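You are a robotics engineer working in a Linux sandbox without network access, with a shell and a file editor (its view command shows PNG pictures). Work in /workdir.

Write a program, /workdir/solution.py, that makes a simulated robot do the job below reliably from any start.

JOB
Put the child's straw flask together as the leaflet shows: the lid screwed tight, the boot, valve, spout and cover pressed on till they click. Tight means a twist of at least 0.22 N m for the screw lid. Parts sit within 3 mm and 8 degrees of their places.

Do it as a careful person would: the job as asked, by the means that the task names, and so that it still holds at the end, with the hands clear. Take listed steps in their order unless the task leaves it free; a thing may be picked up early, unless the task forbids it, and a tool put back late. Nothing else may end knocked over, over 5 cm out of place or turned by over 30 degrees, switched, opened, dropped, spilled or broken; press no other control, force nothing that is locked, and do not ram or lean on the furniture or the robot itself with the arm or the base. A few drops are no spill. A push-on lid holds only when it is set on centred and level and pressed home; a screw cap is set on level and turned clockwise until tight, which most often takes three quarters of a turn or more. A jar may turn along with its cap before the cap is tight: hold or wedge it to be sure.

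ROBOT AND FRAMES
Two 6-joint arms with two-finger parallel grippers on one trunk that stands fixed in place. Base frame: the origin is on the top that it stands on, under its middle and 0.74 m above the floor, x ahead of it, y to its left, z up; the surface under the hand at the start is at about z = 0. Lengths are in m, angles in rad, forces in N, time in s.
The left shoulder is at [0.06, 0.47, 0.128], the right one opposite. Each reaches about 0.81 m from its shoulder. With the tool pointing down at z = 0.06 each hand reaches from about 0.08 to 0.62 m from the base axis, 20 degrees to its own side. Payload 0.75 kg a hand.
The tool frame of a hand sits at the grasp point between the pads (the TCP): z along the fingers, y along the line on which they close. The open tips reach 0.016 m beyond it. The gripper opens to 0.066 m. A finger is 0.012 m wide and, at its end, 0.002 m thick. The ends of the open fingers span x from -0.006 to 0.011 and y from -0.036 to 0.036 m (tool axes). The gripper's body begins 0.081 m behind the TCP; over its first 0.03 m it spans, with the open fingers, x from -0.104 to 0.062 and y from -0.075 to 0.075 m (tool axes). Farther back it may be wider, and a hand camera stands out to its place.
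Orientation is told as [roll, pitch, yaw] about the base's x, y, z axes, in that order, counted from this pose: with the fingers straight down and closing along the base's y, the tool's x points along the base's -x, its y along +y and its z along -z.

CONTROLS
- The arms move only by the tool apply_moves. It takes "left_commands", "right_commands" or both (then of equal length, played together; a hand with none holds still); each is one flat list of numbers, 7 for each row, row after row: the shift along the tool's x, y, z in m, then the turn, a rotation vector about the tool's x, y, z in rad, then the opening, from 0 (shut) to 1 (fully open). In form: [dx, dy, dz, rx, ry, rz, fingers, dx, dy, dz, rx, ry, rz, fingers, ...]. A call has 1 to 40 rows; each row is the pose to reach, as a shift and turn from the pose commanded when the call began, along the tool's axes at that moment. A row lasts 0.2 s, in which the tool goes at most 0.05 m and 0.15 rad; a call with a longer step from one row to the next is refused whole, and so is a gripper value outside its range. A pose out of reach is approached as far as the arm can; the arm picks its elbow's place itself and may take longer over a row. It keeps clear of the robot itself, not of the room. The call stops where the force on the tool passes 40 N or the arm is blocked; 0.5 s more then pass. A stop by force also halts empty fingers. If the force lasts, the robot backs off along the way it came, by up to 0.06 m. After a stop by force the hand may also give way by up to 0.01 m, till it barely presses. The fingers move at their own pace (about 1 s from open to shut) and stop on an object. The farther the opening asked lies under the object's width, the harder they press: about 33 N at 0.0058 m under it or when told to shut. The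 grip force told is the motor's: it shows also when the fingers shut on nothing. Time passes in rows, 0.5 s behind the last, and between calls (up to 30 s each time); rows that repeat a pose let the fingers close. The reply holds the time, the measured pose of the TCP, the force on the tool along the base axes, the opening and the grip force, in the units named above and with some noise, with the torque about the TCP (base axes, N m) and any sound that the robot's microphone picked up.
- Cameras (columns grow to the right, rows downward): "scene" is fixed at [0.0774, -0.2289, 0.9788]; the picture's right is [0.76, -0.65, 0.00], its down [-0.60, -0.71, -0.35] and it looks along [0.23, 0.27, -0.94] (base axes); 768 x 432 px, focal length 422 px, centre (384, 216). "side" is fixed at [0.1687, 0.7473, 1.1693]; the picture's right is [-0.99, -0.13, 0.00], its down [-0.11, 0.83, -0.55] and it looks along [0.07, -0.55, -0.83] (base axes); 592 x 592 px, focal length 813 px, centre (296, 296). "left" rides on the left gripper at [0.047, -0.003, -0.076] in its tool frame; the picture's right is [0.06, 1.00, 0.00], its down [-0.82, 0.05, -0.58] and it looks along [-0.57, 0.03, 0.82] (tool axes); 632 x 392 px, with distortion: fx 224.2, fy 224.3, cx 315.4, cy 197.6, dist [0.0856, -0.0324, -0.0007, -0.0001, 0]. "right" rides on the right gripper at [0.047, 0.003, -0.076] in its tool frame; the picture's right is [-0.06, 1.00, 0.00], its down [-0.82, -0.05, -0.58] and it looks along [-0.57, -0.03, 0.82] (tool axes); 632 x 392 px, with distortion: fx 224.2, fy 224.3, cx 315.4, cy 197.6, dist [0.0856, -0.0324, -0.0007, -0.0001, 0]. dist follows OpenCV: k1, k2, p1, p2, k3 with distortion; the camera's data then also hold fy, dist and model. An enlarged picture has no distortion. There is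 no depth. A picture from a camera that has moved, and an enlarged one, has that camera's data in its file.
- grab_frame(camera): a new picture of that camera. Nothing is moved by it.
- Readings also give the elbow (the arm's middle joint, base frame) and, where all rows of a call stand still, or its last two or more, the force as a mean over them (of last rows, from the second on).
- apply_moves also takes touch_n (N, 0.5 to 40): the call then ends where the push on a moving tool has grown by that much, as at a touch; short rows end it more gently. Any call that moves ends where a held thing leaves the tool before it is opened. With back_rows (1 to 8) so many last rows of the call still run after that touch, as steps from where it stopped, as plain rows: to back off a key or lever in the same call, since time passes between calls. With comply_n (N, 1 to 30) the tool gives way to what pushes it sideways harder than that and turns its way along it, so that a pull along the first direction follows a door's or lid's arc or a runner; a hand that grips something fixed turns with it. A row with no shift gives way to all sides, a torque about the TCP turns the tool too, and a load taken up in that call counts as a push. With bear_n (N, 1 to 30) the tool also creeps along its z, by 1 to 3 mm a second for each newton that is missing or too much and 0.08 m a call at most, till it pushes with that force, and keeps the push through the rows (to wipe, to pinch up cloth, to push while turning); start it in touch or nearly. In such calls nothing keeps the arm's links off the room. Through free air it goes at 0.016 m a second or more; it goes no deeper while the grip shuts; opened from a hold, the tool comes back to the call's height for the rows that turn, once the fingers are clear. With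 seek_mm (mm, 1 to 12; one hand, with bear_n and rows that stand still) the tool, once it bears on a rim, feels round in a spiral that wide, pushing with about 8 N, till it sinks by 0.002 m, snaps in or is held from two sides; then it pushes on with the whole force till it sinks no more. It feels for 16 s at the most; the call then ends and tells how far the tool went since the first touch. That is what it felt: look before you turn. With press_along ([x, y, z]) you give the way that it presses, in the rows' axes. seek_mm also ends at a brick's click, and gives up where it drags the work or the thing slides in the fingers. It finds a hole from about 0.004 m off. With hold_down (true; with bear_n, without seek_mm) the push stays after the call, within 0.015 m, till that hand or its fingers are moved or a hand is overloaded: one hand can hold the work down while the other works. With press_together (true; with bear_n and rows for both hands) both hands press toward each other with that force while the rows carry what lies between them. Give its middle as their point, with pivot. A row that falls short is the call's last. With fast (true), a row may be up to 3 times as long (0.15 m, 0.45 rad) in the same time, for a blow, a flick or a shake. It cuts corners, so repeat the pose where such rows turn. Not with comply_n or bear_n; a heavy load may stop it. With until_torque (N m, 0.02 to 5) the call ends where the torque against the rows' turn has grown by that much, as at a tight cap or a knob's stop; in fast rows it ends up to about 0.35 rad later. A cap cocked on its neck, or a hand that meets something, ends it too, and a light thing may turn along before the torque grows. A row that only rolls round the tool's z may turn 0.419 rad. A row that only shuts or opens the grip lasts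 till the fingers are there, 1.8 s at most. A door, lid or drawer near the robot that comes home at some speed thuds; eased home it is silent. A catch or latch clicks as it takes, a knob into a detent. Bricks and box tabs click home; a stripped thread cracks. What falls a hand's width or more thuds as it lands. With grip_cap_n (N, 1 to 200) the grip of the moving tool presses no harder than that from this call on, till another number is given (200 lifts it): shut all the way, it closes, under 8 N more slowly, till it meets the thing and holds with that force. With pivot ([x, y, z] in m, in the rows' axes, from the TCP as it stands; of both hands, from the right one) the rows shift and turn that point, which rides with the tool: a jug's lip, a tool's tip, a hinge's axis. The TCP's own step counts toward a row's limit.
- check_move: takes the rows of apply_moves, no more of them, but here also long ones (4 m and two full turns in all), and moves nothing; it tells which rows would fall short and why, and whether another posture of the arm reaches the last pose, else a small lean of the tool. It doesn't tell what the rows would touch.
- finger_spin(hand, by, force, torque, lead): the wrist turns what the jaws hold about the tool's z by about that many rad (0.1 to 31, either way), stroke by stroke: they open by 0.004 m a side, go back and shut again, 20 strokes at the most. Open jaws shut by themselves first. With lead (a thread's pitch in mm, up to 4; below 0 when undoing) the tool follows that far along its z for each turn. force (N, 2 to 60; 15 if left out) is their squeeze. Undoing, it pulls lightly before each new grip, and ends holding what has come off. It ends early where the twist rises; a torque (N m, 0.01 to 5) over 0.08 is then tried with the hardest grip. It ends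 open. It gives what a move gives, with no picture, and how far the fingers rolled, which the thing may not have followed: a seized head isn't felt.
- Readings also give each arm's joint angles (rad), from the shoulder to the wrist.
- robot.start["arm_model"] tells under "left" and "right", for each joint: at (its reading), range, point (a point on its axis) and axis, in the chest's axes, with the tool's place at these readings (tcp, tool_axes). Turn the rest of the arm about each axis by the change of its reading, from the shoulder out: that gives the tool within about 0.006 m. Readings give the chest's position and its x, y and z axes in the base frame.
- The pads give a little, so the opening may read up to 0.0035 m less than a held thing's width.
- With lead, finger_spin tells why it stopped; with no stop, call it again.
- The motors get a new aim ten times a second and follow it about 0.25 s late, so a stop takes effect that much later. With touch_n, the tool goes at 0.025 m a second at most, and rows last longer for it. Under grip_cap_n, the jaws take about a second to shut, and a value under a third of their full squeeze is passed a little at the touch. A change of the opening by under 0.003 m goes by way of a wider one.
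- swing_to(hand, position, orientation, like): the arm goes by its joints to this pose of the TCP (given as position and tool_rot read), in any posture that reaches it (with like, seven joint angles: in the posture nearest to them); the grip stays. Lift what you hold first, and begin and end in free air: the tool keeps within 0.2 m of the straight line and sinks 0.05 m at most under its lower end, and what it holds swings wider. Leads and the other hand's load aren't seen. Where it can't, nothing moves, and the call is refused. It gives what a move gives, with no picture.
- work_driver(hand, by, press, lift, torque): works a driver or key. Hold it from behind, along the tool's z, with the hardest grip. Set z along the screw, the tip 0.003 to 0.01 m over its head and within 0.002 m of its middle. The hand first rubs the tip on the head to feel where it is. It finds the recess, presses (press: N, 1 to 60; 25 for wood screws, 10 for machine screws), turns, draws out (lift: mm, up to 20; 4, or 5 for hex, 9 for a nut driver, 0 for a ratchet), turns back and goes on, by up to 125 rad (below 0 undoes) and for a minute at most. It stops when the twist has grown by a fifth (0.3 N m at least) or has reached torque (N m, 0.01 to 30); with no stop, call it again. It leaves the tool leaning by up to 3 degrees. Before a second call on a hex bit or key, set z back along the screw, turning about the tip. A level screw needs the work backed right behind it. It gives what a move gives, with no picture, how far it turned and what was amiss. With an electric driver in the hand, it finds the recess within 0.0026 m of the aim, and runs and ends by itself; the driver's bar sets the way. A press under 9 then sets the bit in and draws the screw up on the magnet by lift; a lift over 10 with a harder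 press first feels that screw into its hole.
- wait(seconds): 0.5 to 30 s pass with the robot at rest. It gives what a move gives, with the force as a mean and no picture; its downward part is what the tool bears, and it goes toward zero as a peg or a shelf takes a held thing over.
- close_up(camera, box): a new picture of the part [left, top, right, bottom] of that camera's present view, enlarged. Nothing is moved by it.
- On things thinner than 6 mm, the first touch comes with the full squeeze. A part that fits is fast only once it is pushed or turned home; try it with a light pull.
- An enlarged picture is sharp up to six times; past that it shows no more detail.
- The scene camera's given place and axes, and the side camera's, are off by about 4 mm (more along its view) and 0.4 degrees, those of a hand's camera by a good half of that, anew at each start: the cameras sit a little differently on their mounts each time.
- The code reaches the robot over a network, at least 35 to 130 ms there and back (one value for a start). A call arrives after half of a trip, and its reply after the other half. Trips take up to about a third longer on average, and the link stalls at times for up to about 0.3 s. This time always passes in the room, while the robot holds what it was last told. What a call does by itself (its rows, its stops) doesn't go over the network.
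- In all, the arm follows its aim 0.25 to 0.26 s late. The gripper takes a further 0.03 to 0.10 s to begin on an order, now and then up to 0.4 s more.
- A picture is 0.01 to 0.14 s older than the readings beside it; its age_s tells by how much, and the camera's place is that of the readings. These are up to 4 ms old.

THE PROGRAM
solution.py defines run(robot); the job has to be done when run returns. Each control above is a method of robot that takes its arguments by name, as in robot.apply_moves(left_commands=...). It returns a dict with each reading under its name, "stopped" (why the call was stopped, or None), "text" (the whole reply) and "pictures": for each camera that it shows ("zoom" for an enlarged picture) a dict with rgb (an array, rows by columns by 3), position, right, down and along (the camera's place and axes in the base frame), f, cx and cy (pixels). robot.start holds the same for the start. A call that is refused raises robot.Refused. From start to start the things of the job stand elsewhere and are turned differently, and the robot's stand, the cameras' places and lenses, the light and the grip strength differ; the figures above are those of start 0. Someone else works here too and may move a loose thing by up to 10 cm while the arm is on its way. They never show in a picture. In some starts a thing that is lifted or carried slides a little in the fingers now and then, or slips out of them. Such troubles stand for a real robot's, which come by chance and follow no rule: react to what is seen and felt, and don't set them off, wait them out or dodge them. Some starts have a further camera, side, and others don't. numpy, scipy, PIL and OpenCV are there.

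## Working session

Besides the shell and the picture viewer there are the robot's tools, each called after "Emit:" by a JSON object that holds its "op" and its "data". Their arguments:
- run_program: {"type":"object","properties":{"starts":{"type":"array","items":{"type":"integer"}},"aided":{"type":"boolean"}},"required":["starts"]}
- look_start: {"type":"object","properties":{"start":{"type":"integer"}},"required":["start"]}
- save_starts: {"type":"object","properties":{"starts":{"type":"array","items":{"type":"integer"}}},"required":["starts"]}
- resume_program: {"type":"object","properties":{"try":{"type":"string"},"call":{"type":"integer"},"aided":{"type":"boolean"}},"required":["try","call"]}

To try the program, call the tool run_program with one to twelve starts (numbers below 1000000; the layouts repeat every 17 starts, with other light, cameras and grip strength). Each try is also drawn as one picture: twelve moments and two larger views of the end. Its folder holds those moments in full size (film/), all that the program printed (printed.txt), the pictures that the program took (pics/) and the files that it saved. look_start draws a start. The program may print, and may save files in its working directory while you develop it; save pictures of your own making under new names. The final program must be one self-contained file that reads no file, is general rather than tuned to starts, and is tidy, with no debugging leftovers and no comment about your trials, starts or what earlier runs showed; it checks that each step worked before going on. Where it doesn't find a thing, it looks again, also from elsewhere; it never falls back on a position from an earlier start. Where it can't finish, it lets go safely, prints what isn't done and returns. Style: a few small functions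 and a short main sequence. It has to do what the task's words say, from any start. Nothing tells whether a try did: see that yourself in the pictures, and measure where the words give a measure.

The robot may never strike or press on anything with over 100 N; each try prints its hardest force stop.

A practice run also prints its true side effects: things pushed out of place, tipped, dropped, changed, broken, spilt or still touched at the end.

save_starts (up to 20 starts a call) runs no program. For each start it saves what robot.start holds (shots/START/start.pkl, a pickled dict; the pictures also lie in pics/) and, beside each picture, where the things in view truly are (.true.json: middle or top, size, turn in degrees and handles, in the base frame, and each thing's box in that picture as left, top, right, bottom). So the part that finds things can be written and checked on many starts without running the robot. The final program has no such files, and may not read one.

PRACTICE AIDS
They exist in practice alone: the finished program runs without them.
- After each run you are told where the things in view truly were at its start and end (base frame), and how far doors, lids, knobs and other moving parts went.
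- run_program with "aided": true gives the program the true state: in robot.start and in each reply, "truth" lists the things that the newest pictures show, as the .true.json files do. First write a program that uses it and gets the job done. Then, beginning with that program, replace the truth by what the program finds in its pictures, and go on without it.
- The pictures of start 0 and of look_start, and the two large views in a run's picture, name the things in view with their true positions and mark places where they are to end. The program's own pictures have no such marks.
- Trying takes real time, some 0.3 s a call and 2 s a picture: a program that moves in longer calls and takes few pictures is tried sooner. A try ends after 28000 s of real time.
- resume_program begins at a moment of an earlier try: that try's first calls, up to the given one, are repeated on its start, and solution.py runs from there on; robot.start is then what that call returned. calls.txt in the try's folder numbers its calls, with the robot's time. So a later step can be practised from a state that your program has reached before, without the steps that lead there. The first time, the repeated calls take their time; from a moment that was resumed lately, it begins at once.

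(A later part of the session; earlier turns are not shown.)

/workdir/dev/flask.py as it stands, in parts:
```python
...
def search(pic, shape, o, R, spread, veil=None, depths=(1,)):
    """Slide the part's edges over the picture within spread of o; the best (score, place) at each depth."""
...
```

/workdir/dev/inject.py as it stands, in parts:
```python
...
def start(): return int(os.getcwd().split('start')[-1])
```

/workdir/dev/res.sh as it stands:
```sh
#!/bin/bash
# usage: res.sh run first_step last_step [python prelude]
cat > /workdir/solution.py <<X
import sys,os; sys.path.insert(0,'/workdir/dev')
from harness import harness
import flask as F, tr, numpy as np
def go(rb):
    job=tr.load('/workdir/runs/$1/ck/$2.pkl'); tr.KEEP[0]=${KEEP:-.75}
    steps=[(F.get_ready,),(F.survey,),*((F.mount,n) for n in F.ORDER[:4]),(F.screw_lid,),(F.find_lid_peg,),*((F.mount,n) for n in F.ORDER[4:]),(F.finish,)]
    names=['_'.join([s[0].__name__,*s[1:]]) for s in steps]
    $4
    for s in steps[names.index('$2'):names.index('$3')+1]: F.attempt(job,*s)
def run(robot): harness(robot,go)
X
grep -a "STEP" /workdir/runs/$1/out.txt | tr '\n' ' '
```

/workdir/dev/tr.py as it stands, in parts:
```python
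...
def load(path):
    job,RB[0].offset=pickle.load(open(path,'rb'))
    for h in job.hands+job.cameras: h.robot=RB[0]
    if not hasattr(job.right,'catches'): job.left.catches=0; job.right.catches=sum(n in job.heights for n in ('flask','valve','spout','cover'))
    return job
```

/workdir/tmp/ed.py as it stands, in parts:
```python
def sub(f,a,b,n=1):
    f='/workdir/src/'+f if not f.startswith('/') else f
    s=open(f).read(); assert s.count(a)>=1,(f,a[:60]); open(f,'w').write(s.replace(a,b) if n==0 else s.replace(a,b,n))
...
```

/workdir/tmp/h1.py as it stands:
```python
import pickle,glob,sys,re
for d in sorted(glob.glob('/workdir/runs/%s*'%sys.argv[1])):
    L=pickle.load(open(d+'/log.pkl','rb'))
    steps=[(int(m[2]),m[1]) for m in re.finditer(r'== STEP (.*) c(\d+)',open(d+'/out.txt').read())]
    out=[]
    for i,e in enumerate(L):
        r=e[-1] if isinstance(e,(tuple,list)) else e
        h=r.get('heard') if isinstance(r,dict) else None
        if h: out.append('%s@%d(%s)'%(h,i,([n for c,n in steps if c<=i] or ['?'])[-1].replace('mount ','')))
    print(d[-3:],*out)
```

```bash
cd /workdir; python3 - <<'X'
import pickle,numpy as np
L=pickle.load(open('/workdir/runs/043_start153/log.pkl','rb'))
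for i,e in enumerate(L):
    r=e[-1]
    if isinstance(r,dict) and r.get('stopped'):
        print(i,L[i-2][-1].get('right_joint angles'),'->',r['right_joint angles'],r['right_position'],r['right_elbow'],r['right_force'])
print(L[0][-1]['arm_model']['right'] if 'arm_model' in L[0][-1] else '')
import glob
lo=[]
for d in glob.glob('/workdir/runs/03[0-7]*'):
    try: L=pickle.load(open(d+'/log.pkl','rb'))
    except Exception: continue
    for s in ('left','right'):
        Q=np.array([e[-1][s+'_joint angles']+e[-1][s+'_elbow'] for e in L if isinstance(e[-1],dict) and s+'_elbow' in e[-1]])
        k=Q[:,1].argmin(); lo.append((Q[k,1],d[-12:],s,Q[k].tolist()))
for x in sorted(lo)[:12]: print(x)
X
cat src/f_room.py
```

```text
63 [1.684, -0.311, 0.0, 1.85, -0.016, 1.59, 0.281] -> [1.499, -0.384, 0.0, 2.009, -0.005, 1.524, 0.08] [0.078, -0.2296, 0.2128] [0.0561, -0.5269, 0.4281] [0.7, -0.1, -2.2]
82 [1.67, -0.309, 0.0, 1.852, -0.012, 1.593, 0.281] -> [1.475, -0.382, 0.0, 2.026, -0.01, 1.518, 0.061] [0.085, -0.2328, 0.2071] [0.0539, -0.527, 0.4291] [0.9, -0.1, -2.9]
101 [1.679, -0.309, 0.0, 1.852, -0.014, 1.592, 0.29] -> [1.499, -0.384, 0.0, 2.016, -0.007, 1.524, 0.082] [0.0785, -0.2313, 0.2107] [0.0561, -0.5271, 0.4279] [1.2, -1.1, -3.3]
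120 [1.663, -0.307, 0.0, 1.845, -0.007, 1.599, 0.276] -> [1.471, -0.382, 0.0, 2.037, -0.017, 1.511, 0.054] [0.0868, -0.2341, 0.2037] [0.0541, -0.527, 0.429] [0.1, 0.2, -3.0]
139 [1.67, -0.309, 0.0, 1.848, -0.014, 1.593, 0.284] -> [1.48, -0.382, 0.0, 2.018, -0.01, 1.525, 0.063] [0.0836, -0.2322, 0.2096] [0.055, -0.527, 0.4291] [0.2, -1.4, -3.1]
158 [1.663, -0.302, 0.0, 1.854, -0.009, 1.588, 0.276] -> [1.48, -0.382, 0.0, 2.032, -0.017, 1.515, 0.068] [0.085, -0.2335, 0.2055] [0.0551, -0.5271, 0.429] [1.1, -0.1, -2.4]
177 [1.67, -0.309, 0.0, 1.847, -0.014, 1.593, 0.278] -> [1.484, -0.384, 0.0, 2.018, -0.005, 1.527, 0.065] [0.0816, -0.2325, 0.21] [0.0549, -0.527, 0.429] [-0.5, 0.1, -2.5]
{'at': [0.90024, 0.25953, 0.0, 1.28212, -0.00035, 1.61251, 0.90024], 'range': [[-3.05433, 3.05433], [-1.81514, 1.22173], [0.0, 0.0], [0.03491, 3.10669], [-3.05433, 3.05433], [-1.8326, 2.19911], [-3.05433, 3.05433]], 'point': [[0.06, -0.47, -0.048], [0.06, -0.47, 0.0], [0.06, -0.47, 0.0], [0.1436, -0.3646, 0.2747], [0.2678, -0.208, 0.2806], [0.3299, -0.1297, 0.2835], [0.3291, -0.1307, 0.1787]], 'axis': [[0.0, 0.0, 1.0], [-0.7835, 0.6214, 0.0], [0.0, 0.0, 0.0], [-0.7835, 0.6214, 0.0], [0.6211, 0.7832, 0.0292], [-0.7835, 0.6214, -0.0004], [-0.0075, -0.01, -0.9999]], 'slides': [False, False, False, False, False, False, False], 'tcp': [0.3285, -0.1317, 0.0837], 'tool_axes': [[-1.0, 0.0008, 0.0067], [0.0007, 1.0, -0.01], [-0.0067, -0.01, -0.9999]]}
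(np.float64(-0.747), '032_start142', 'right', [0.412, -0.747, 0.0, 2.375, -0.019, 1.511, -0.058, -0.0869, -0.534, 0.388])
(np.float64(-0.738), '037_start144', 'right', [0.089, -0.738, 0.0, 2.203, 0.042, 1.656, 0.033, -0.097, -0.4841, 0.3898])
(np.float64(-0.737), '037_start154', 'left', [0.412, -0.737, 0.0, 2.264, 0.005, 1.609, 0.127, -0.084, 0.533, 0.3899])
(np.float64(-0.735), '031_start125', 'right', [0.394, -0.735, 0.0, 2.368, -0.007, 1.515, -0.061, -0.0851, -0.5301, 0.391])
(np.float64(-0.731), '031_start127', 'right', [0.054, -0.731, 0.0, 2.199, 0.045, 1.656, -0.009, -0.0959, -0.478, 0.3908])
(np.float64(-0.728), '032_start137', 'left', [0.375, -0.728, 0.0, 2.26, 0.005, 1.611, 0.093, -0.084, 0.5272, 0.392])
(np.float64(-0.721), '031_start131', 'right', [0.278, -0.721, 0.0, 2.262, 0.026, 1.559, 0.089, -0.0882, -0.512, 0.3931])
(np.float64(-0.717), '031_start120', 'left', [0.4, -0.717, 0.0, 2.255, 0.005, 1.602, -0.084, -0.08, 0.529, 0.3931])
(np.float64(-0.695), '037_start150', 'right', [-0.154, -0.695, 0.0, 2.176, -0.012, 1.63, -0.162, -0.0851, -0.448, 0.397])
(np.float64(-0.693), '037_start149', 'right', [0.091, -0.693, 0.0, 2.178, -0.005, 1.637, 0.099, -0.0851, -0.483, 0.3969])
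(np.float64(-0.681), '032_start132', 'right', [0.042, -0.681, 0.0, 2.168, 0.0, 1.621, 0.031, -0.0821, -0.476, 0.399])
(np.float64(-0.667), '036_start133', 'right', [-0.129, -0.667, 0.0, 2.168, -0.014, 1.607, 0.141, -0.0779, -0.4522, 0.4009])

# ---------------------------------------------------------------- keeping clear

FINGER_POINTS = np.vstack([block(xs, ys, (z, z)) for xs, ys, z in (
    ((-2, 8), (0, 2), 16), ((-7, 11), (1, 8), 0), ((-13, 16), (3, 16), -20), ((-20, 22), (4, 35), -40), ((-27, 28), (6, 42), -60))])
BODY_POINTS = np.vstack([block((-32, 32), (-75, 75), (-105, -81)), block((35, 65), (-14, 14), (-90, -66)),
                         block((-111, -45), (-30, 30), (-130, -81)), block((-40, 40), (-40, 40), (-220, -125))])
FOREARM_SKIN = np.array([(0, y, z) for y, z in ((0, -.04), (.035, -.02), (-.035, -.02))])
POLE = [(0, 0, .052, .08), (0, 0, .04, .14), (-.015, 0, .04, 2), (-.07, 0, .05, 2)]       # posts are (x, y, radius, top)
BASES = [(.06, y, radius, top) for y in (.47, -.47) for radius, top in ((.112, .105), (.07, .2))]
TALLEST, OWN_GROUND, ROOM_TO_SPARE = .27, .29, .007


class Room:
    """What stands on the table. Beyond the arms' own ground and that on which parts were seen there may be anything.

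    Its care, up to 1, is how much of the usual margins a plan must keep.
    """

    def __init__(self):
        self.parts, self.ground = {}, [np.array([(x, y, 0) for x in (-.2, .22) for y in (-.6, .6)])]
        self.fence, self.care = None, 1

    def add(self, part, margin):
        """Enter a part, and take the ground to be free within this margin of it."""
        self.parts[part.name] = part
        self.ground += [circle(part.shape.radius + margin, 12) + end for end in (part.o, part.at(part.shape.height))]
        self.fence = ConvexHull(np.vstack(self.ground)[:, :2]).equations

    def but(self, *parts, without=()):
        """The room as it would be with these parts where they say, and without those."""
        twin = copy(self)
        twin.parts = {part.name: part for part in (*self.parts.values(), *parts) if part not in without}
        return twin

    def near(self, part, distance):
        return [other for other in self.parts.values() if other.name != part.name and apart(other.o, part.o) < distance]

    def posts(self, *ignore):
        return np.array([*POLE, *BASES, *(post for name, part in self.parts.items() if name not in ignore for post in part.posts())])

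    def snug_posts(self, *ignore):
        """The posts, with the stack as it is shaped and a little slimmer, for a hand that works right on it."""
        stack = self.parts['stack']
        tiers = [(*stack.at(z)[:2], r - ROOM_TO_SPARE, z - ROOM_TO_SPARE) for r, z in stack.shape.corners]
        return np.array([*self.posts('stack', *ignore), *tiers])

    def clearance(self, P, posts):
        """The least distance from the points P to the posts, the table and the unknown ground."""
        x, y, radius, top = posts.T
        gaps = [np.maximum(np.hypot(P[:, :1] - x, P[:, 1:2] - y) - radius, P[:, 2:] - top).min(), 10 * (P[:, 2].min() + .002)]
        if self.fence is not None:
            inside = .03 * (1 - self.care) - (P[:, :2] @ self.fence[:, :2].T + self.fence[:, 2]).max(1)
            own = np.minimum(OWN_GROUND - np.hypot(P[:, 0] - SHOULDER['left'][0], abs(P[:, 1]) - SHOULDER['left'][1]), .6 - abs(P[:, 1]))
            gaps.append(np.maximum(np.maximum(inside, own) + .4 * P[:, 2], P[:, 2] - TALLEST).min())
        return min(gaps)


def hand_points(opening, held=None):
    """Points on a hand and on what it holds, in the tool's frame."""
    finger = FINGER_POINTS + [0, opening / 2, 0]
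    return np.vstack([finger, finger * [1, -1, 1], BODY_POINTS, *([held.points()] if held else [])])


def forearm_points(side, q):
    """Points along the underside and the flanks of the forearm."""
    waist = rz(q[0])
    elbow, along = SHOULDER[side] + waist @ ry(q[1]) @ UPPER_ARM, waist @ ry(q[1] + q[2])[:, 2]
    return (elbow + along * np.arange(.1, .31, .04)[:, None, None] + FOREARM_SKIN @ waist.T).reshape(-1, 3)


def allowed(q, spare=0):
    """Whether a posture is within the joints' ranges, with the elbow over the table; spare, up to 1, narrows them."""
    if q is None:
        return False
    low, high = np.array([[-2.7, -.85, .5, -1.3, -1.55, -2.88], [2.7, 1.6, 2.8, 1.3, 2.15, 2.88]])
    margin = spare * np.array([.1, .08, .27, .15, .08, .12])
    return ((low + margin < q).all() and (q < high - np.minimum(margin, .1)).all() and abs(q[4]) > .2 + .1 * spare
            and np.sin(-q[1]) * abs(np.sin(q[0])) < .45 - .04 * spare)


def reaches(side, p, R):
    return allowed(joints_for(side, p, R), 1)


def sweep(corners):
    """Joint waypoints through these postures."""
    path = []
    for a, b in zip(corners, corners[1:]):
        n = int(max(abs(b - a)[:3].sum() / .07, abs(b - a).sum() / .12)) + 1
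        path += [a + (b - a) * t for t in np.arange(1, n + 1) / n]
    return path


def lifts(hand, p, R, gap):
    """Postures from the pose (p, R) up, or else back, as far as the arm gets without coming closer to anything."""
    postures = [hand.solve(p, R)]
    for _ in range(14):
        steps = [p + .02 * unit(UP - R[:, 2] * back) for back in (0, 1, 4)]
        for p in (p for p in steps if allowed(joints_for(hand.side, p, R), .3)):
            q = hand.solve(p, R)
            if gap(q) > min(.01, gap(postures[0]) - .003):
                postures.append(q)
                break
        else:
            break
    return postures


def detours(a, b):
    """Postures round about the straight way between two postures, with the tool leaning as it does there."""
    swerves = [(waist, lift, bend, 0, -lift - bend, 0) for waist in (-.25, 0, .25)
               for lift, bend in ((-.25, .3), (-.3, .1), (-.6, .6), (-.6, .3), (-.9, .7), (.2, -.4), (0, -.4))]
    return [q for t in (0, .5, 1) for q in a + (b - a) * t + swerves if allowed(q)]


def cheapest(nodes, costs, goal, gap, least):
    """The cheapest way from the first node to the goal; links not in costs cost more the closer they pass things."""
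    lengths = np.linalg.norm((nodes[:, None] - nodes) * [.4, .4, .3, .08, .08, .05], axis=2) + .02
    free = np.array([gap(q) > least for q in nodes])
    graph = np.where(free[:, None] & free, lengths, np.inf)
    graph[tuple(np.array(list(costs)).T)] = list(costs.values())
    while True:
        before, way = dijkstra(graph, indices=0, return_predecessors=True)[1], [goal]
        while way[0] > 0:
            way.insert(0, before[way[0]])
        fresh = [link for link in zip(way, way[1:]) if link not in costs]
        if way[0] < 0 or not fresh:
            return list(nodes[way]) if way[0] == 0 else None
        for a, b in fresh:
            gaps = np.array([gap(q) for q in sweep([nodes[a], nodes[b]])] + [gap(nodes[a])])
            crowding = 10 * np.mean(ramp(gaps, .03, .005) ** 2) * lengths[a, b] + .3 * ramp(gaps.min(), .025, .005)
            graph[a, b] = costs[a, b] = lengths[a, b] + crowding if gaps.min() > least else np.inf


def travel(room, hand, p, R):
    """Go up, across and down to (p, R), on a short way that keeps well clear of everything."""
    opening = hand.opening if hand.held else max(hand.opening, hand.grip * FULL_OPENING)
    points, posts, gaps = hand_points(opening, hand.held), room.posts(), {}

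    def gap(q):
        if q.tobytes() not in gaps:
            at, axes = hand.pose(q)
            P = np.vstack([points @ axes.T + at, forearm_points(hand.side, q)])
            gaps[q.tobytes()] = min(room.clearance(P, posts), P[:, 2].min() + .005)
        return gaps[q.tobytes()]

    up, down = lifts(hand, *hand.pose(), gap), lifts(hand, p, R, gap)[::-1]
    goal = len(up + down) - 1
    costs = {(0, 0): np.inf, **{(i, i + 1): .03 for i in range(goal) if i != len(up) - 1}}
    nodes = np.array(up + down + detours(up[0], down[-1]))
    way = cheapest(nodes, dict(costs), goal, gap, .006) or cheapest(nodes, costs, goal, gap, -.002)
    if not way:
        raise Trouble(f'the {hand.side} hand has no clear way')
    trace('travel', hand, min(gap(q) for q in sweep(way)[3:-3] or way), len(way))
    hand.follow(sweep(way))
```

View /workdir/runs/043_start153/film.png

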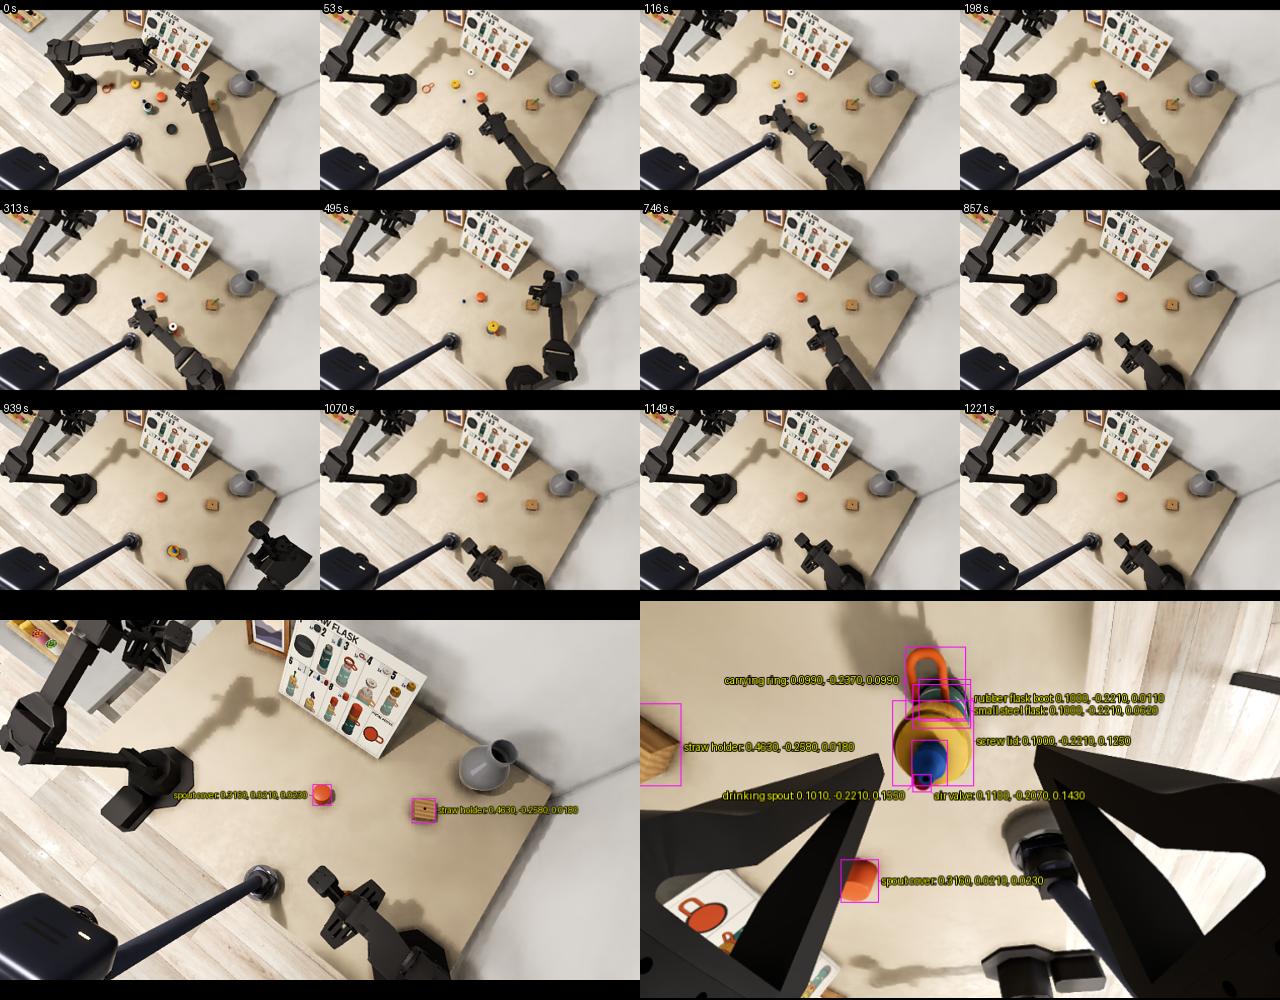

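```bash
cd /workdir; python3 - <<'X'
import pickle,numpy as np,glob,re
best={}
for d in sorted(glob.glob('/workdir/runs/0*')):
    try: L=pickle.load(open(d+'/log.pkl','rb'))
    except Exception: continue
    lay=int(re.search(r'start(\d+)',d)[1])%17
    for s in ('left','right'):
        R=[e[-1] for e in L if isinstance(e[-1],dict) and s+'_elbow' in e[-1]]
        if not R: continue
        Q=np.array([r[s+'_joint angles'] for r in R])
        v=np.sin(-Q[:,1])*np.sin(Q[:,0])
        k=v.argmax()
        if v[k]>best.get((lay,s),(0,))[0]: best[lay,s]=(round(v[k],3),d[-12:],(R[k].get('stopped') or '')[:60])
        for r,x in zip(R,v):
            if r.get('stopped') and 'blocked' in r['stopped'] and s in r['stopped'] and d[-12:-9]!='043': print('BLOCK',d[-12:],s,round(x,3),r[s+'_joint angles'],r['stopped'][:110])
for k in sorted(best): print(k,best[k])
X
```

```text
BLOCK /015_start12 right 0.667 [1.04, -0.885, 0.0, 2.185, 0.028, 1.796, 0.035] stopped in row 18 (right hand): the arm was blocked (upper arm on something outside); the commanded pose is no
(0, 'left') (np.float64(0.473), 's/026_start0', '')
(0, 'right') (np.float64(0.374), '043_start153', '')
(1, 'left') (np.float64(0.455), '031_start120', '')
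(1, 'right') (np.float64(0.436), '037_start154', '')
(2, 'left') (np.float64(0.418), '037_start155', '')
(2, 'right') (np.float64(0.405), '028_start104', '')
(3, 'left') (np.float64(0.337), 's/008_start3', '')
(3, 'right') (np.float64(0.322), 's/009_start3', '')
(4, 'left') (np.float64(0.354), 's/026_start4', '')
(4, 'right') (np.float64(0.427), 's/026_start4', '')
(5, 'left') (np.float64(0.175), 's/005_start5', '')
(5, 'right') (np.float64(0.424), '028_start107', '')
(6, 'left') (np.float64(0.415), '028_start108', '')
(6, 'right') (np.float64(0.403), 's/029_start6', '')
(7, 'left') (np.float64(0.364), 's/007_start7', '')
(7, 'right') (np.float64(0.384), '031_start126', '')
(8, 'left') (np.float64(0.385), '028_start110', '')
(8, 'right') (np.float64(0.343), '031_start127', '')
(9, 'left') (np.float64(0.415), 's/008_start9', '')
(9, 'right') (np.float64(0.372), '028_start111', '')
(10, 'left') (np.float64(0.362), '/007_start10', '')
(10, 'right') (np.float64(0.447), '/007_start10', '')
(11, 'left') (np.float64(0.284), '037_start147', '')
(11, 'right') (np.float64(0.41), '/029_start11', '')
(12, 'left') (np.float64(0.388), '/008_start12', '')
(12, 'right') (np.float64(0.667), '/015_start12', 'stopped in row 18 (right hand): the arm was blocked (upper a')
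(13, 'left') (np.float64(0.201), '037_start149', '')
(13, 'right') (np.float64(0.409), '032_start132', '')
(14, 'left') (np.float64(0.355), '037_start150', '')
(14, 'right') (np.float64(0.391), '037_start150', '')
(15, 'left') (np.float64(0.119), '037_start151', '')
(15, 'right') (np.float64(0.387), '032_start134', '')
(16, 'left') (np.float64(0.325), '028_start101', '')
(16, 'right') (np.float64(0.408), '032_start135', '')
```

```bash
cd /workdir; export OMP_NUM_THREADS=1 OPENBLAS_NUM_THREADS=1; nproc; cat dev/dry.py | head -80; (time python3 dev/dry.py) > tmp/dry_before.txt 2>&1; tail -25 tmp/dry_before.txt
```

```text
1
"""dry run of planning: perfect robot, perfect sight"""
import sys,pickle,time,numpy as np; sys.path.insert(0,'/workdir/dev')
import flask as F, tr
from prof import SHORT
class Rb:
    Refused=KeyError
    def __init__(s): s.start=pickle.load(open('/workdir/shots/0/start.pkl','rb')); s.log=[]
import os; EV=[]; V=os.environ.get('V')
def trace(kind,*a):
    if kind=='shut': h=a[0]; EV.append('%s:%s%.1f'%(a[1].name[:3],h.side[0],np.arccos(-h.pose()[1][2,2]))+('@%.0f,%.0f'%tuple(a[1].o[:2]*100) if V else ''))
    if kind=='step': pass
    if kind=="travel" and a[1]<.002: EV.append("!%.0f"%(a[1]*1e3))
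    if kind=='trouble':
        if 'no hand' in str(sys.exc_info()[1]) and JOB[0].room.care>.1: EV.append('RELAX'); return
        import traceback; EV.append('TROUBLE %s %s'%(sys.exc_info()[1],[f.name for f in traceback.extract_tb(sys.exc_info()[2])])); raise SystemExit
F.trace=trace; F.print=lambda *a:0
def send(s,aims,**o):
    for a in F.in_rows(s.side,s.aim,aims):
        (p,R),(p0,R0)=F.links(s.side,a)[-1],F.links(s.side,s.aim)[-1]
        if np.linalg.norm(p-p0)>.05 or np.linalg.norm(F.angle(R@R0.T))>.15: EV.append('STEP')
        s.aim=s.q=a
    s.stopped='torque' if 'until_torque' in o else None; s.torque=np.ones(3); s.heard='snap'; s.catches=9
    s.opening=s.grip*.066 if s.grip else s.width
    ROWS[0]+=len(aims)
ROWS=[0]
def watch(s,part): s.part=part; s.width=.055 if s.side=='left' and part.name=='stack' and 'lid' in JOB[0].heights else part.facts.width
JOB=[None]; MOVED=[None]
def swing(s,q): s.aim=s.q=q; EV.append('swing')
F.Arm.swing=swing; F.Arm.send=send; F.Arm.slack=lambda s,q:(np.zeros(6),np.zeros(6)); F.Arm.strain=lambda s,p,f:np.zeros(6)
F.Hand.veil=lambda *a:None; F.Hand.watch=watch; F.Hand.look=lambda s,*a,**k:True; F.Hand.measure=lambda s,part,*a,**k:part; F.Hand.seat_camera=lambda s:True
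def dry(parts,seed=0,holder=None,was=None):
    rng=np.random.default_rng(seed); peg=np.roll(np.arange(180)==0,rng.integers(180))*1.
    F.find_peg=lambda *a:peg
    def survey(job):
        if job.room.parts: return
        for n,(o,yaw) in parts.items():
            p=F.Part(n,o,F.rz(yaw) if np.ndim(yaw)==0 else yaw); job.upset=n==MOVED[0]; job.note(F.stacked({},p) if n=='boot' else p)
        job.upset=False
        if was is not None: job.room.ground.append(F.circle(F.SHAPES[MOVED[0]].radius+.028,12)+was)
        job.room.add(F.Part('holder',(parts['straw'][0] if holder is None else holder)*np.array([1,1,0]),shape=F.HOLDER),.028)
    F.survey=survey; EV.clear(); ROWS[0]=0
    J=F.Job
    def mk(rb): JOB[0]=J(rb); return JOB[0]
    F.Job=mk; t=time.time()
    try: F.run(Rb())
    except SystemExit: pass
    finally: F.Job=J
    return ' '.join(EV),JOB[0],time.time()-t
def layouts():
    from prof import true_base
    L=pickle.load(open('/workdir/tmp/layouts.pkl','rb'))
    return {k:{SHORT[n]:(true_base(t),np.radians(t['yaw'])) for n,t in T.items() if n in SHORT and SHORT[n] in F.SHAPES} for k,T in L.items()}
if __name__=='__main__':
    L=layouts()
    for k in [int(a) for a in sys.argv[1:]] or sorted(L):
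        ev,job,t=dry(L[k],k); print(k,(job.stack.o[:2]*1e3).round(),'%.0fs %d rows'%(t,ROWS[0]),ev,flush=True)
0 [ 197. -146.] 12s 1790 rows fla:r0.0 rin:l0.3 rin:r0.0 sea:l0.0 sea:r0.0 lid:l0.0 lid:r0.0 sta:r0.0 swing swing str:r0.0 val:l0.3 val:r0.0 spo:r0.3 cov:r0.0
1 [ 180. -160.] 10s 1785 rows sta:r0.2 fla:l0.0 fla:r0.0 rin:l0.0 rin:r0.0 sea:l0.0 sea:r0.0 lid:r0.0 sta:r0.0 swing swing str:r0.0 val:r0.3 spo:r0.0 cov:r0.0
2 [ 180. -140.] 16s 1832 rows spo:r0.0 sta:r0.2 fla:l0.3 fla:r0.0 rin:l0.0 rin:r0.0 sea:r0.5 lid:r0.0 sta:r0.0 swing swing str:r0.0 val:r0.0 spo:r0.0 cov:r0.1
3 [ 267. -178.] 9s 1590 rows fla:r0.0 rin:l0.1 rin:r0.0 sea:l0.3 sea:r0.0 lid:r0.0 sta:r0.0 swing swing str:r0.0 val:r0.0 spo:r0.0 cov:r0.0
4 [ 180. -160.] 12s 1486 rows sta:r0.0 fla:r0.3 rin:l0.0 rin:r0.0 sea:r0.0 lid:r0.0 sta:r0.0 swing swing str:r0.0 val:r0.4 spo:r0.3 cov:r0.0
5 [ 240. -160.] 13s 1470 rows lid:r0.0 cov:r0.0 sta:r0.4 fla:r0.0 rin:r0.6 sea:r0.5 lid:r0.0 sta:r0.0 swing swing str:r0.0 val:r0.3 spo:r0.0 cov:r0.0
6 [ 180. -120.] 12s 1571 rows sta:r0.2 fla:l0.5 fla:r0.0 rin:r0.0 sea:r0.3 lid:r0.0 sta:r0.0 swing swing str:r0.0 val:r0.0 spo:r0.0 cov:r0.0
7 [180. -80.] 27s 1739 rows sta:r0.0 fla:r0.5 rin:l0.5 rin:r0.0 sea:l0.4 sea:r0.0 lid:r0.0 sta:r0.0 swing swing str:r0.0 val:r0.0 spo:r0.0 cov:r0.0
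8 [200. -80.] 17s 1648 rows sta:l0.0 fla:r0.0 rin:l0.5 rin:r0.0 sea:r0.0 lid:r0.0 sta:r0.0 swing swing str:r0.0 val:r0.0 spo:r0.0 cov:r0.0
9 [ 220. -160.] 8s 1483 rows cov:r0.0 sta:r0.0 fla:r0.3 rin:l0.0 rin:r0.0 sea:r0.5 lid:r0.0 sta:r0.0 swing swing str:r0.0 val:r0.5 spo:r0.0 cov:r0.0
10 [ 300. -160.] 20s 1709 rows sta:r0.0 fla:r0.6 !2 rin:l0.5 rin:r0.0 sea:l0.4 sea:r0.0 lid:r0.5 sta:r0.0 swing swing str:r0.0 val:r0.0 spo:r0.3 cov:r0.0
11 [ 160. -200.] 14s 1488 rows sta:r0.3 fla:r0.0 rin:r0.0 sea:l0.0 sea:r0.0 lid:r0.0 sta:r0.0 swing swing str:r0.0 val:r0.3 spo:r0.0 cov:r0.0
12 [ 277. -233.] 7s 1291 rows cov:r0.0 fla:r0.0 rin:r0.2 sea:r0.3 lid:r0.4 sta:r0.0 swing swing str:r0.0 val:r0.0 spo:r0.3 cov:r0.0
13 [ 240. -120.] 9s 1561 rows sta:r0.0 fla:r0.6 !2 rin:l0.0 rin:r0.0 sea:r0.3 lid:r0.0 sta:r0.0 swing swing str:r0.0 val:r0.0 spo:r0.0 cov:r0.0
14 [ 200. -120.] 11s 1639 rows sta:r0.0 fla:l0.0 fla:r0.0 rin:l0.3 rin:r0.0 sea:r0.3 lid:r0.0 sta:r0.0 swing swing str:r0.0 val:r0.3 spo:r0.0 cov:r0.0
15 [ 200. -140.] 12s 1683 rows sta:r0.0 fla:l0.4 fla:r0.0 rin:l0.5 rin:r0.0 sea:r0.0 lid:r0.0 sta:r0.0 swing swing str:r0.0 val:r0.6 spo:r0.0 cov:r0.2
16 [ 180. -180.] 20s 1729 rows cov:r0.0 sta:r0.0 fla:r0.0 rin:r0.5 sea:l0.0 sea:r0.0 lid:l0.0 lid:r0.0 sta:r0.0 swing swing str:r0.3 val:r0.3 spo:r0.3 cov:r0.0

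real	3m51.100s
user	3m49.807s
sys	0m0.091s
```

```bash
cd /workdir; export OMP_NUM_THREADS=1 OPENBLAS_NUM_THREADS=1; grep -n "\.45 - " src/f_room.py; python3 - <<'X'
import sys; sys.path.insert(0,'/workdir/tmp')
from ed import *
sub('f_room.py',"< .45 - .04 * spare","< .33 - .03 * spare")
X
python3 dev/build.py; python3 dev/dry.py 2>&1 | tee tmp/dry_after.txt; dev/res.sh 037_start153 mount_cover finish "job.right.catches=2"
```

```text
79:            and np.sin(-q[1]) * abs(np.sin(q[0])) < .45 - .04 * spare)
0 [ 197. -146.] 11s 1790 rows fla:r0.0 rin:l0.3 rin:r0.0 sea:l0.0 sea:r0.0 lid:l0.0 lid:r0.0 sta:r0.0 swing swing str:r0.0 val:l0.3 val:r0.0 spo:r0.3 cov:r0.0
1 [ 180. -160.] 10s 1787 rows sta:r0.2 fla:l0.0 fla:r0.0 rin:l0.0 rin:r0.0 sea:l0.0 sea:r0.0 lid:r0.0 sta:r0.0 swing swing str:r0.0 val:r0.3 spo:r0.0 cov:r0.0
2 [ 180. -140.] 17s 1824 rows spo:r0.0 sta:r0.2 fla:l0.5 fla:r0.0 rin:l0.0 rin:r0.0 sea:r0.5 lid:r0.0 sta:r0.0 swing swing str:r0.0 val:r0.0 spo:r0.0 cov:r0.3
3 [ 267. -178.] 9s 1590 rows fla:r0.0 rin:l0.1 rin:r0.0 sea:l0.3 sea:r0.0 lid:r0.0 sta:r0.0 swing swing str:r0.0 val:r0.0 spo:r0.0 cov:r0.0
4 [ 180. -160.] 12s 1491 rows sta:r0.0 fla:r0.3 rin:l0.0 rin:r0.0 sea:r0.0 lid:r0.0 sta:r0.0 swing swing str:r0.0 val:r0.4 spo:r0.3 cov:r0.0
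5 [ 240. -160.] 14s 1482 rows lid:r0.0 cov:r0.0 sta:r0.4 fla:r0.0 rin:r0.6 sea:r0.5 lid:r0.0 sta:r0.0 swing swing str:r0.0 val:r0.3 spo:r0.0 cov:r0.0
6 [ 180. -120.] 13s 1597 rows sta:r0.2 fla:l0.5 fla:r0.0 rin:r0.0 sea:r0.3 lid:r0.0 sta:r0.0 swing swing str:r0.0 val:r0.0 spo:r0.0 cov:r0.0
7 [180. -80.] 24s 1747 rows sta:r0.0 fla:r0.5 rin:l0.5 rin:r0.0 sea:l0.4 sea:r0.0 lid:r0.0 sta:r0.0 swing swing str:r0.0 val:r0.0 spo:r0.0 cov:r0.0
8 [200. -80.] 17s 1654 rows sta:l0.0 fla:r0.0 rin:l0.5 rin:r0.0 sea:r0.0 lid:r0.0 sta:r0.0 swing swing str:r0.0 val:r0.0 spo:r0.0 cov:r0.0
9 [ 220. -160.] 8s 1499 rows cov:r0.0 sta:r0.0 fla:r0.3 rin:l0.0 rin:r0.0 sea:r0.5 lid:r0.0 sta:r0.0 swing swing str:r0.0 val:r0.5 spo:r0.0 cov:r0.0
10 [ 300. -160.] 19s 1709 rows sta:r0.0 fla:r0.6 !2 rin:l0.5 rin:r0.0 sea:l0.4 sea:r0.0 lid:r0.5 sta:r0.0 swing swing str:r0.0 val:r0.0 spo:r0.3 cov:r0.0
11 [ 160. -200.] 13s 1497 rows sta:r0.3 fla:r0.0 rin:r0.0 sea:l0.0 sea:r0.0 lid:r0.0 sta:r0.0 swing swing str:r0.0 val:r0.3 spo:r0.0 cov:r0.0
12 [ 277. -233.] 7s 1298 rows cov:r0.0 fla:r0.0 rin:r0.2 sea:r0.3 lid:r0.4 sta:r0.0 swing swing str:r0.0 val:r0.0 spo:r0.3 cov:r0.0
13 [ 240. -120.] 10s 1559 rows sta:r0.0 fla:r0.6 !2 rin:l0.0 rin:r0.0 sea:r0.3 lid:r0.0 sta:r0.0 swing swing str:r0.0 val:r0.0 spo:r0.0 cov:r0.0
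14 [ 200. -120.] 11s 1636 rows sta:r0.0 fla:l0.0 fla:r0.0 rin:l0.3 rin:r0.0 sea:r0.3 lid:r0.0 sta:r0.0 swing swing str:r0.0 val:r0.3 spo:r0.0 cov:r0.0
15 [ 200. -140.] 12s 1656 rows sta:r0.0 fla:l0.4 fla:r0.0 rin:l0.5 rin:r0.0 sea:r0.0 lid:r0.0 sta:r0.0 swing swing str:r0.0 val:r0.6 spo:r0.0 cov:r0.2
16 [ 180. -180.] 27s 1916 rows cov:r0.0 sta:r0.0 fla:r0.0 rin:r0.5 sea:l0.0 sea:r0.0 lid:l0.0 lid:r0.0 sta:r0.0 swing swing str:r0.6 val:r0.0 spo:r0.6 cov:r0.0
== STEP get_ready c1 t=0 == STEP survey c6 t=7 == STEP mount flask c18 t=7 == STEP mount ring c44 t=53 == STEP mount seal c89 t=140 == STEP mount lid c148 t=249 == STEP screw_lid c196 t=343 == STEP find_lid_peg c249 t=473 == STEP mount straw c254 t=481 == STEP mount valve c290 t=525 == STEP mount spout c332 t=603 == STEP mount cover c360 t=643 == STEP finish c382 t=680 
```

Emit:
{"op": "resume_program", "data": {"try": "runs/037_start153", "call": 359, "aided": true}}

```text
start 153: the program ran to its end; ended at 713 s after 43 calls; force stops 0; side effects: none; picture: runs/044_start153/film.png
truly, at the start (base frame, m): rubber flask boot middle [0.196, -0.146, 0.011], turned -98.0 degrees; carrying ring middle [0.173, 0.333, 0.005], turned -13.0 degrees; mouth seal middle [0.42, 0.178, 0.006], turned -131.0 degrees; drinking straw middle [0.464, -0.258, 0.07], turned 113.0 degrees; small steel flask middle [0.209, 0.032, 0.058], turned -92.0 degrees; screw lid middle [0.291, 0.205, 0.019], turned 23.0 degrees; air valve middle [0.495, 0.148, 0.006], turned -126.0 degrees; drinking spout middle [0.236, 0.092, 0.017], turned -83.0 degrees; spout cover middle [0.316, 0.021, 0.023], turned -157.0 degrees; straw holder middle [0.464, -0.258, 0.018], turned -61.0 degrees; straw flask leaflet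 middle [0.626, 0.158, 0.133], turned -91.0 degrees; round vase middle [0.66, -0.33, 0.095], turned -70.0 degrees
truly, at the end (base frame, m): rubber flask boot middle [0.2, -0.146, 0.011], turned -95.0 degrees; carrying ring middle [0.196, -0.162, 0.099], turned -107.0 degrees; mouth seal middle [0.2, -0.145, 0.118], turned -131.0 degrees; drinking straw middle [0.2, -0.146, 0.086], turned 149.0 degrees; small steel flask middle [0.2, -0.146, 0.062], turned -2.0 degrees; screw lid middle [0.2, -0.146, 0.125], turned 45.0 degrees; air valve middle [0.212, -0.134, 0.143], turned 159.0 degrees; drinking spout middle [0.2, -0.146, 0.155], turned -98.0 degrees; spout cover middle [0.2, -0.146, 0.153], turned -143.0 degrees; straw holder middle [0.463, -0.258, 0.018], turned -61.0 degrees
```

```bash
cd /workdir; cut -c1-210 runs/044_start153/out.txt | grep -av "settle x" | head -60; python3 tmp/h1.py 044
```

```text
   truth flask(200,-146,4) spout(200,-146,138)
== STEP mount cover c361 t=643
 site [197.0,-145.0,0.0] []
 look#1 c363 r cover 0.99 [0.6,-0.2,-1.5,-0.8,-1.3] s19 chi 3.2
 look#2 c365 r cover 0.98 [-0.3,-0.3,-0.3,-0.4,-1.6] s4 chi 1.9
 SHUT c369 right cover [316.0,23.0,-1.0] pitch 0.14 q6 0.1 F[1.1, -1.4, 4.8] T[-0.06, -0.06, 0.02] open 54.1 grip 33 popsnap 
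 hold#3 c371 r cover 1.00 [0.2,-0.1,-0.3,-1.6,1.5] s12
 look#4 c372 r stack 0.73 [-0.2,0.3,1.5,0.2,1.6] s14 chi 1.1
 look#5 c374 r stack 0.83 [0.3,0.5,-0.6,0.1,0.3] s5 chi 1.1
 hold#6 c376 r cover 1.00 [0.7,0.6,-0.2,0.0,-0.9] s12
 lower c379 0.143 [0.8,-0.7,0.2] F[0.7, 0.1, 2.5] T[-0.14, 0.06, 0.01] open 54.1 grip 33  
 lower c380 0.131 [0.5,-0.4,0.6] F[-0.5, -0.2, 4.3] T[-0.2, 0.14, 0.0] open 54.1 grip 33 snap 
 lower c383 4.0 [-1.0,-0.3,1.0] F[1.3, 2.7, 4.1] T[-0.08, 0.04, 0.0] open 54.1 grip 33 snap 
 lower c386 7.0 [0.2,-0.8,0.8] F[-0.6, 1.3, 4.5] T[-0.16, 0.01, 0.03] open 54.1 grip 33 snap 
 lower c389 10.0 [-0.4,0.4,0.9] F[1.4, -0.4, 5.4] T[-0.27, 0.11, -0.01] open 54.1 grip 33 snap 
 lower c392 10.0 [0.3,0.7,0.8] F[-0.5, -2.2, -1.0] T[0.25, -0.15, 0.04] open 54.1 grip 32 snap 
 lower c395 10.0 [-0.7,0.5,0.8] F[0.1, 0.9, 2.4] T[0.17, -0.02, -0.03] open 54.1 grip 33 snap 
 lower c398 10.0 [0.4,0.1,0.8] F[-1.2, -1.7, 0.1] T[0.19, -0.14, 0.02] open 54.1 grip 33 snap 
   truth flask(200,-146,4) cover(200,-146,130)
== STEP finish c401 t=706
   truth boot(200,-146,0) ring(201,-146,94) seal(200,-145,112) straw(200,-146,21) flask(200,-146,4) lid(200,-146,106) valve(212,-134,137 TILT4) spout(200,-146,138) cover(200,-146,130)
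END 44 calls 155 s real 7 cpu
153 snap@20(?)
```

```bash
cd /workdir; python3 - <<'X'
import pickle
for run,rng in (('044_start153',range(18,42)),('037_start153',range(352,361))):
    L=pickle.load(open(f'/workdir/runs/{run}/log.pkl','rb'))
    for i in rng:
        r=L[i][-1]
        t={x['name'].split()[-1]:(x['foot_top_z'][0],x['tilt']) for x in r.get('truth',[])}
        print(i,L[i][0],r.get('right_position'),r.get('right_force'),r.get('heard'),{k:t.get(k) for k in ('boot','flask','spout','cover')})
X
```

```text
18 apply_moves [0.2024, -0.1426, 0.1887] [0.4, -0.3, 1.7] None {'boot': (0.0, 0), 'flask': (0.004, 0), 'spout': (0.138, 0), 'cover': (0.153, 0)}
19 apply_moves [0.2014, -0.1415, 0.1787] [0.7, 0.1, 2.5] None {'boot': (0.0, 0), 'flask': (0.004, 0), 'spout': (0.138, 0), 'cover': (0.142, 0)}
20 apply_moves [0.2018, -0.1415, 0.1663] [-0.5, -0.2, 4.3] snap {'boot': (0.0, 0), 'flask': (0.004, 0), 'spout': (0.138, 0), 'cover': (0.13, 0)}
21 apply_moves [0.2027, -0.1426, 0.1682] [-0.7, -0.3, -6.4] None {'boot': (0.002, 1), 'flask': (0.006, 1), 'spout': (0.14, 1), 'cover': (0.132, 1)}
22 apply_moves [0.2028, -0.1418, 0.1662] [2.3, 4.3, -0.5] None {'boot': (0.0, 0), 'flask': (0.004, 0), 'spout': (0.138, 0), 'cover': (0.13, 0)}
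23 apply_moves [0.203, -0.1419, 0.1659] [1.3, 2.7, 4.1] None {'boot': (0.0, 0), 'flask': (0.004, 0), 'spout': (0.138, 0), 'cover': (0.13, 0)}
24 apply_moves [0.203, -0.1431, 0.1713] [-1.0, -1.5, -5.2] None {'boot': (0.005, 1), 'flask': (0.009, 1), 'spout': (0.143, 1), 'cover': (0.135, 1)}
25 apply_moves [0.2019, -0.1418, 0.1665] [1.1, 2.5, -0.3] None {'boot': (0.0, 0), 'flask': (0.004, 0), 'spout': (0.139, 0), 'cover': (0.13, 0)}
26 apply_moves [0.202, -0.1416, 0.1661] [-0.6, 1.3, 4.5] None {'boot': (0.0, 0), 'flask': (0.004, 0), 'spout': (0.138, 0), 'cover': (0.13, 0)}
27 apply_moves [0.2024, -0.1425, 0.1709] [-1.0, -1.6, -4.8] None {'boot': (0.004, 1), 'flask': (0.009, 1), 'spout': (0.143, 1), 'cover': (0.135, 1)}
28 apply_moves [0.2024, -0.1425, 0.1663] [0.8, 0.7, 0.4] None {'boot': (0.0, 0), 'flask': (0.004, 0), 'spout': (0.138, 0), 'cover': (0.13, 0)}
29 apply_moves [0.2024, -0.1427, 0.166] [1.4, -0.4, 5.4] None {'boot': (0.0, 0), 'flask': (0.004, 0), 'spout': (0.138, 0), 'cover': (0.13, 0)}
30 apply_moves [0.201, -0.1437, 0.1702] [-0.8, -2.4, -4.2] None {'boot': (0.004, 1), 'flask': (0.008, 1), 'spout': (0.142, 1), 'cover': (0.134, 1)}
31 apply_moves [0.2017, -0.1423, 0.1662] [-0.8, 0.8, 5.2] None {'boot': (0.0, 0), 'flask': (0.004, 1), 'spout': (0.138, 1), 'cover': (0.13, 1)}
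32 apply_moves [0.2018, -0.1428, 0.1661] [-0.5, -2.2, -1.0] None {'boot': (0.0, 0), 'flask': (0.004, 0), 'spout': (0.138, 0), 'cover': (0.13, 0)}
33 apply_moves [0.2014, -0.1427, 0.1709] [-0.5, -1.4, -3.1] None {'boot': (0.004, 1), 'flask': (0.008, 1), 'spout': (0.143, 1), 'cover': (0.134, 1)}
34 apply_moves [0.2028, -0.1419, 0.1683] [1.2, 0.8, 0.4] None {'boot': (0.002, 0), 'flask': (0.006, 0), 'spout': (0.14, 0), 'cover': (0.132, 0)}
35 apply_moves [0.2028, -0.1426, 0.1661] [0.1, 0.9, 2.4] None {'boot': (0.0, 0), 'flask': (0.004, 0), 'spout': (0.138, 0), 'cover': (0.13, 0)}
36 apply_moves [0.2016, -0.1428, 0.17] [0.2, -1.8, -5.7] None {'boot': (0.004, 1), 'flask': (0.008, 1), 'spout': (0.142, 1), 'cover': (0.134, 1)}
37 apply_moves [0.2018, -0.142, 0.1663] [1.0, 1.6, -0.4] None {'boot': (0.0, 0), 'flask': (0.004, 0), 'spout': (0.138, 0), 'cover': (0.13, 0)}
38 apply_moves [0.2017, -0.1423, 0.1661] [-1.2, -1.7, 0.1] None {'boot': (0.0, 0), 'flask': (0.004, 0), 'spout': (0.138, 0), 'cover': (0.13, 0)}
39 apply_moves [0.2017, -0.1422, 0.1661] [1.2, -0.3, 0.7] None {'boot': (0.0, 0), 'flask': (0.004, 0), 'spout': (0.138, 0), 'cover': (0.13, 0)}
40 apply_moves [0.2018, -0.1423, 0.1661] [0.9, -0.3, 0.2] None {'boot': (0.0, 0), 'flask': (0.004, 0), 'spout': (0.138, 0), 'cover': (0.13, 0)}
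41 grab_frame None None None {'boot': (0.0, 0), 'flask': (0.004, 0), 'spout': (0.138, 0), 'cover': (0.13, 0)}
352 apply_moves [0.2025, -0.1432, 0.1768] [0.2, 0.3, -2.8] None {'boot': (0.0, 0), 'flask': (0.004, 0), 'spout': (0.154, 0), 'cover': (0.0, 0)}
353 apply_moves [0.2018, -0.1417, 0.1711] [0.8, -0.6, 8.7] None {'boot': (0.0, 1), 'flask': (0.004, 1), 'spout': (0.148, 1), 'cover': (0.0, 0)}
354 apply_moves [0.2018, -0.1419, 0.1708] [0.9, -0.1, 11.9] None {'boot': (0.0, 1), 'flask': (0.004, 1), 'spout': (0.148, 1), 'cover': (0.0, 0)}
355 apply_moves [0.202, -0.1422, 0.1698] [0.3, -0.6, 12.7] None {'boot': (0.0, 0), 'flask': (0.004, 0), 'spout': (0.146, 5), 'cover': (0.0, 0)}
356 apply_moves [0.2011, -0.1429, 0.1602] [-1.1, -1.5, 13.8] pop {'boot': (0.0, 0), 'flask': (0.003, 1), 'spout': (0.136, 18), 'cover': (0.0, 0)}
357 apply_moves [0.201, -0.1433, 0.1584] [-1.9, -1.3, 1.2] snap {'boot': (0.0, 0), 'flask': (0.004, 0), 'spout': (0.137, 8), 'cover': (0.0, 0)}
358 apply_moves [0.2011, -0.1432, 0.1585] [-0.7, -0.2, 1.6] None {'boot': (0.0, 0), 'flask': (0.004, 0), 'spout': (0.137, 8), 'cover': (0.0, 0)}
359 apply_moves [0.2013, -0.1429, 0.1586] [1.2, 0.6, 1.3] None {'boot': (0.0, 0), 'flask': (0.004, 0), 'spout': (0.138, 0), 'cover': (0.0, 0)}
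360 grab_frame None None None {'boot': (0.0, 0), 'flask': (0.004, 0), 'spout': (0.138, 0), 'cover': (0.0, 0)}
```

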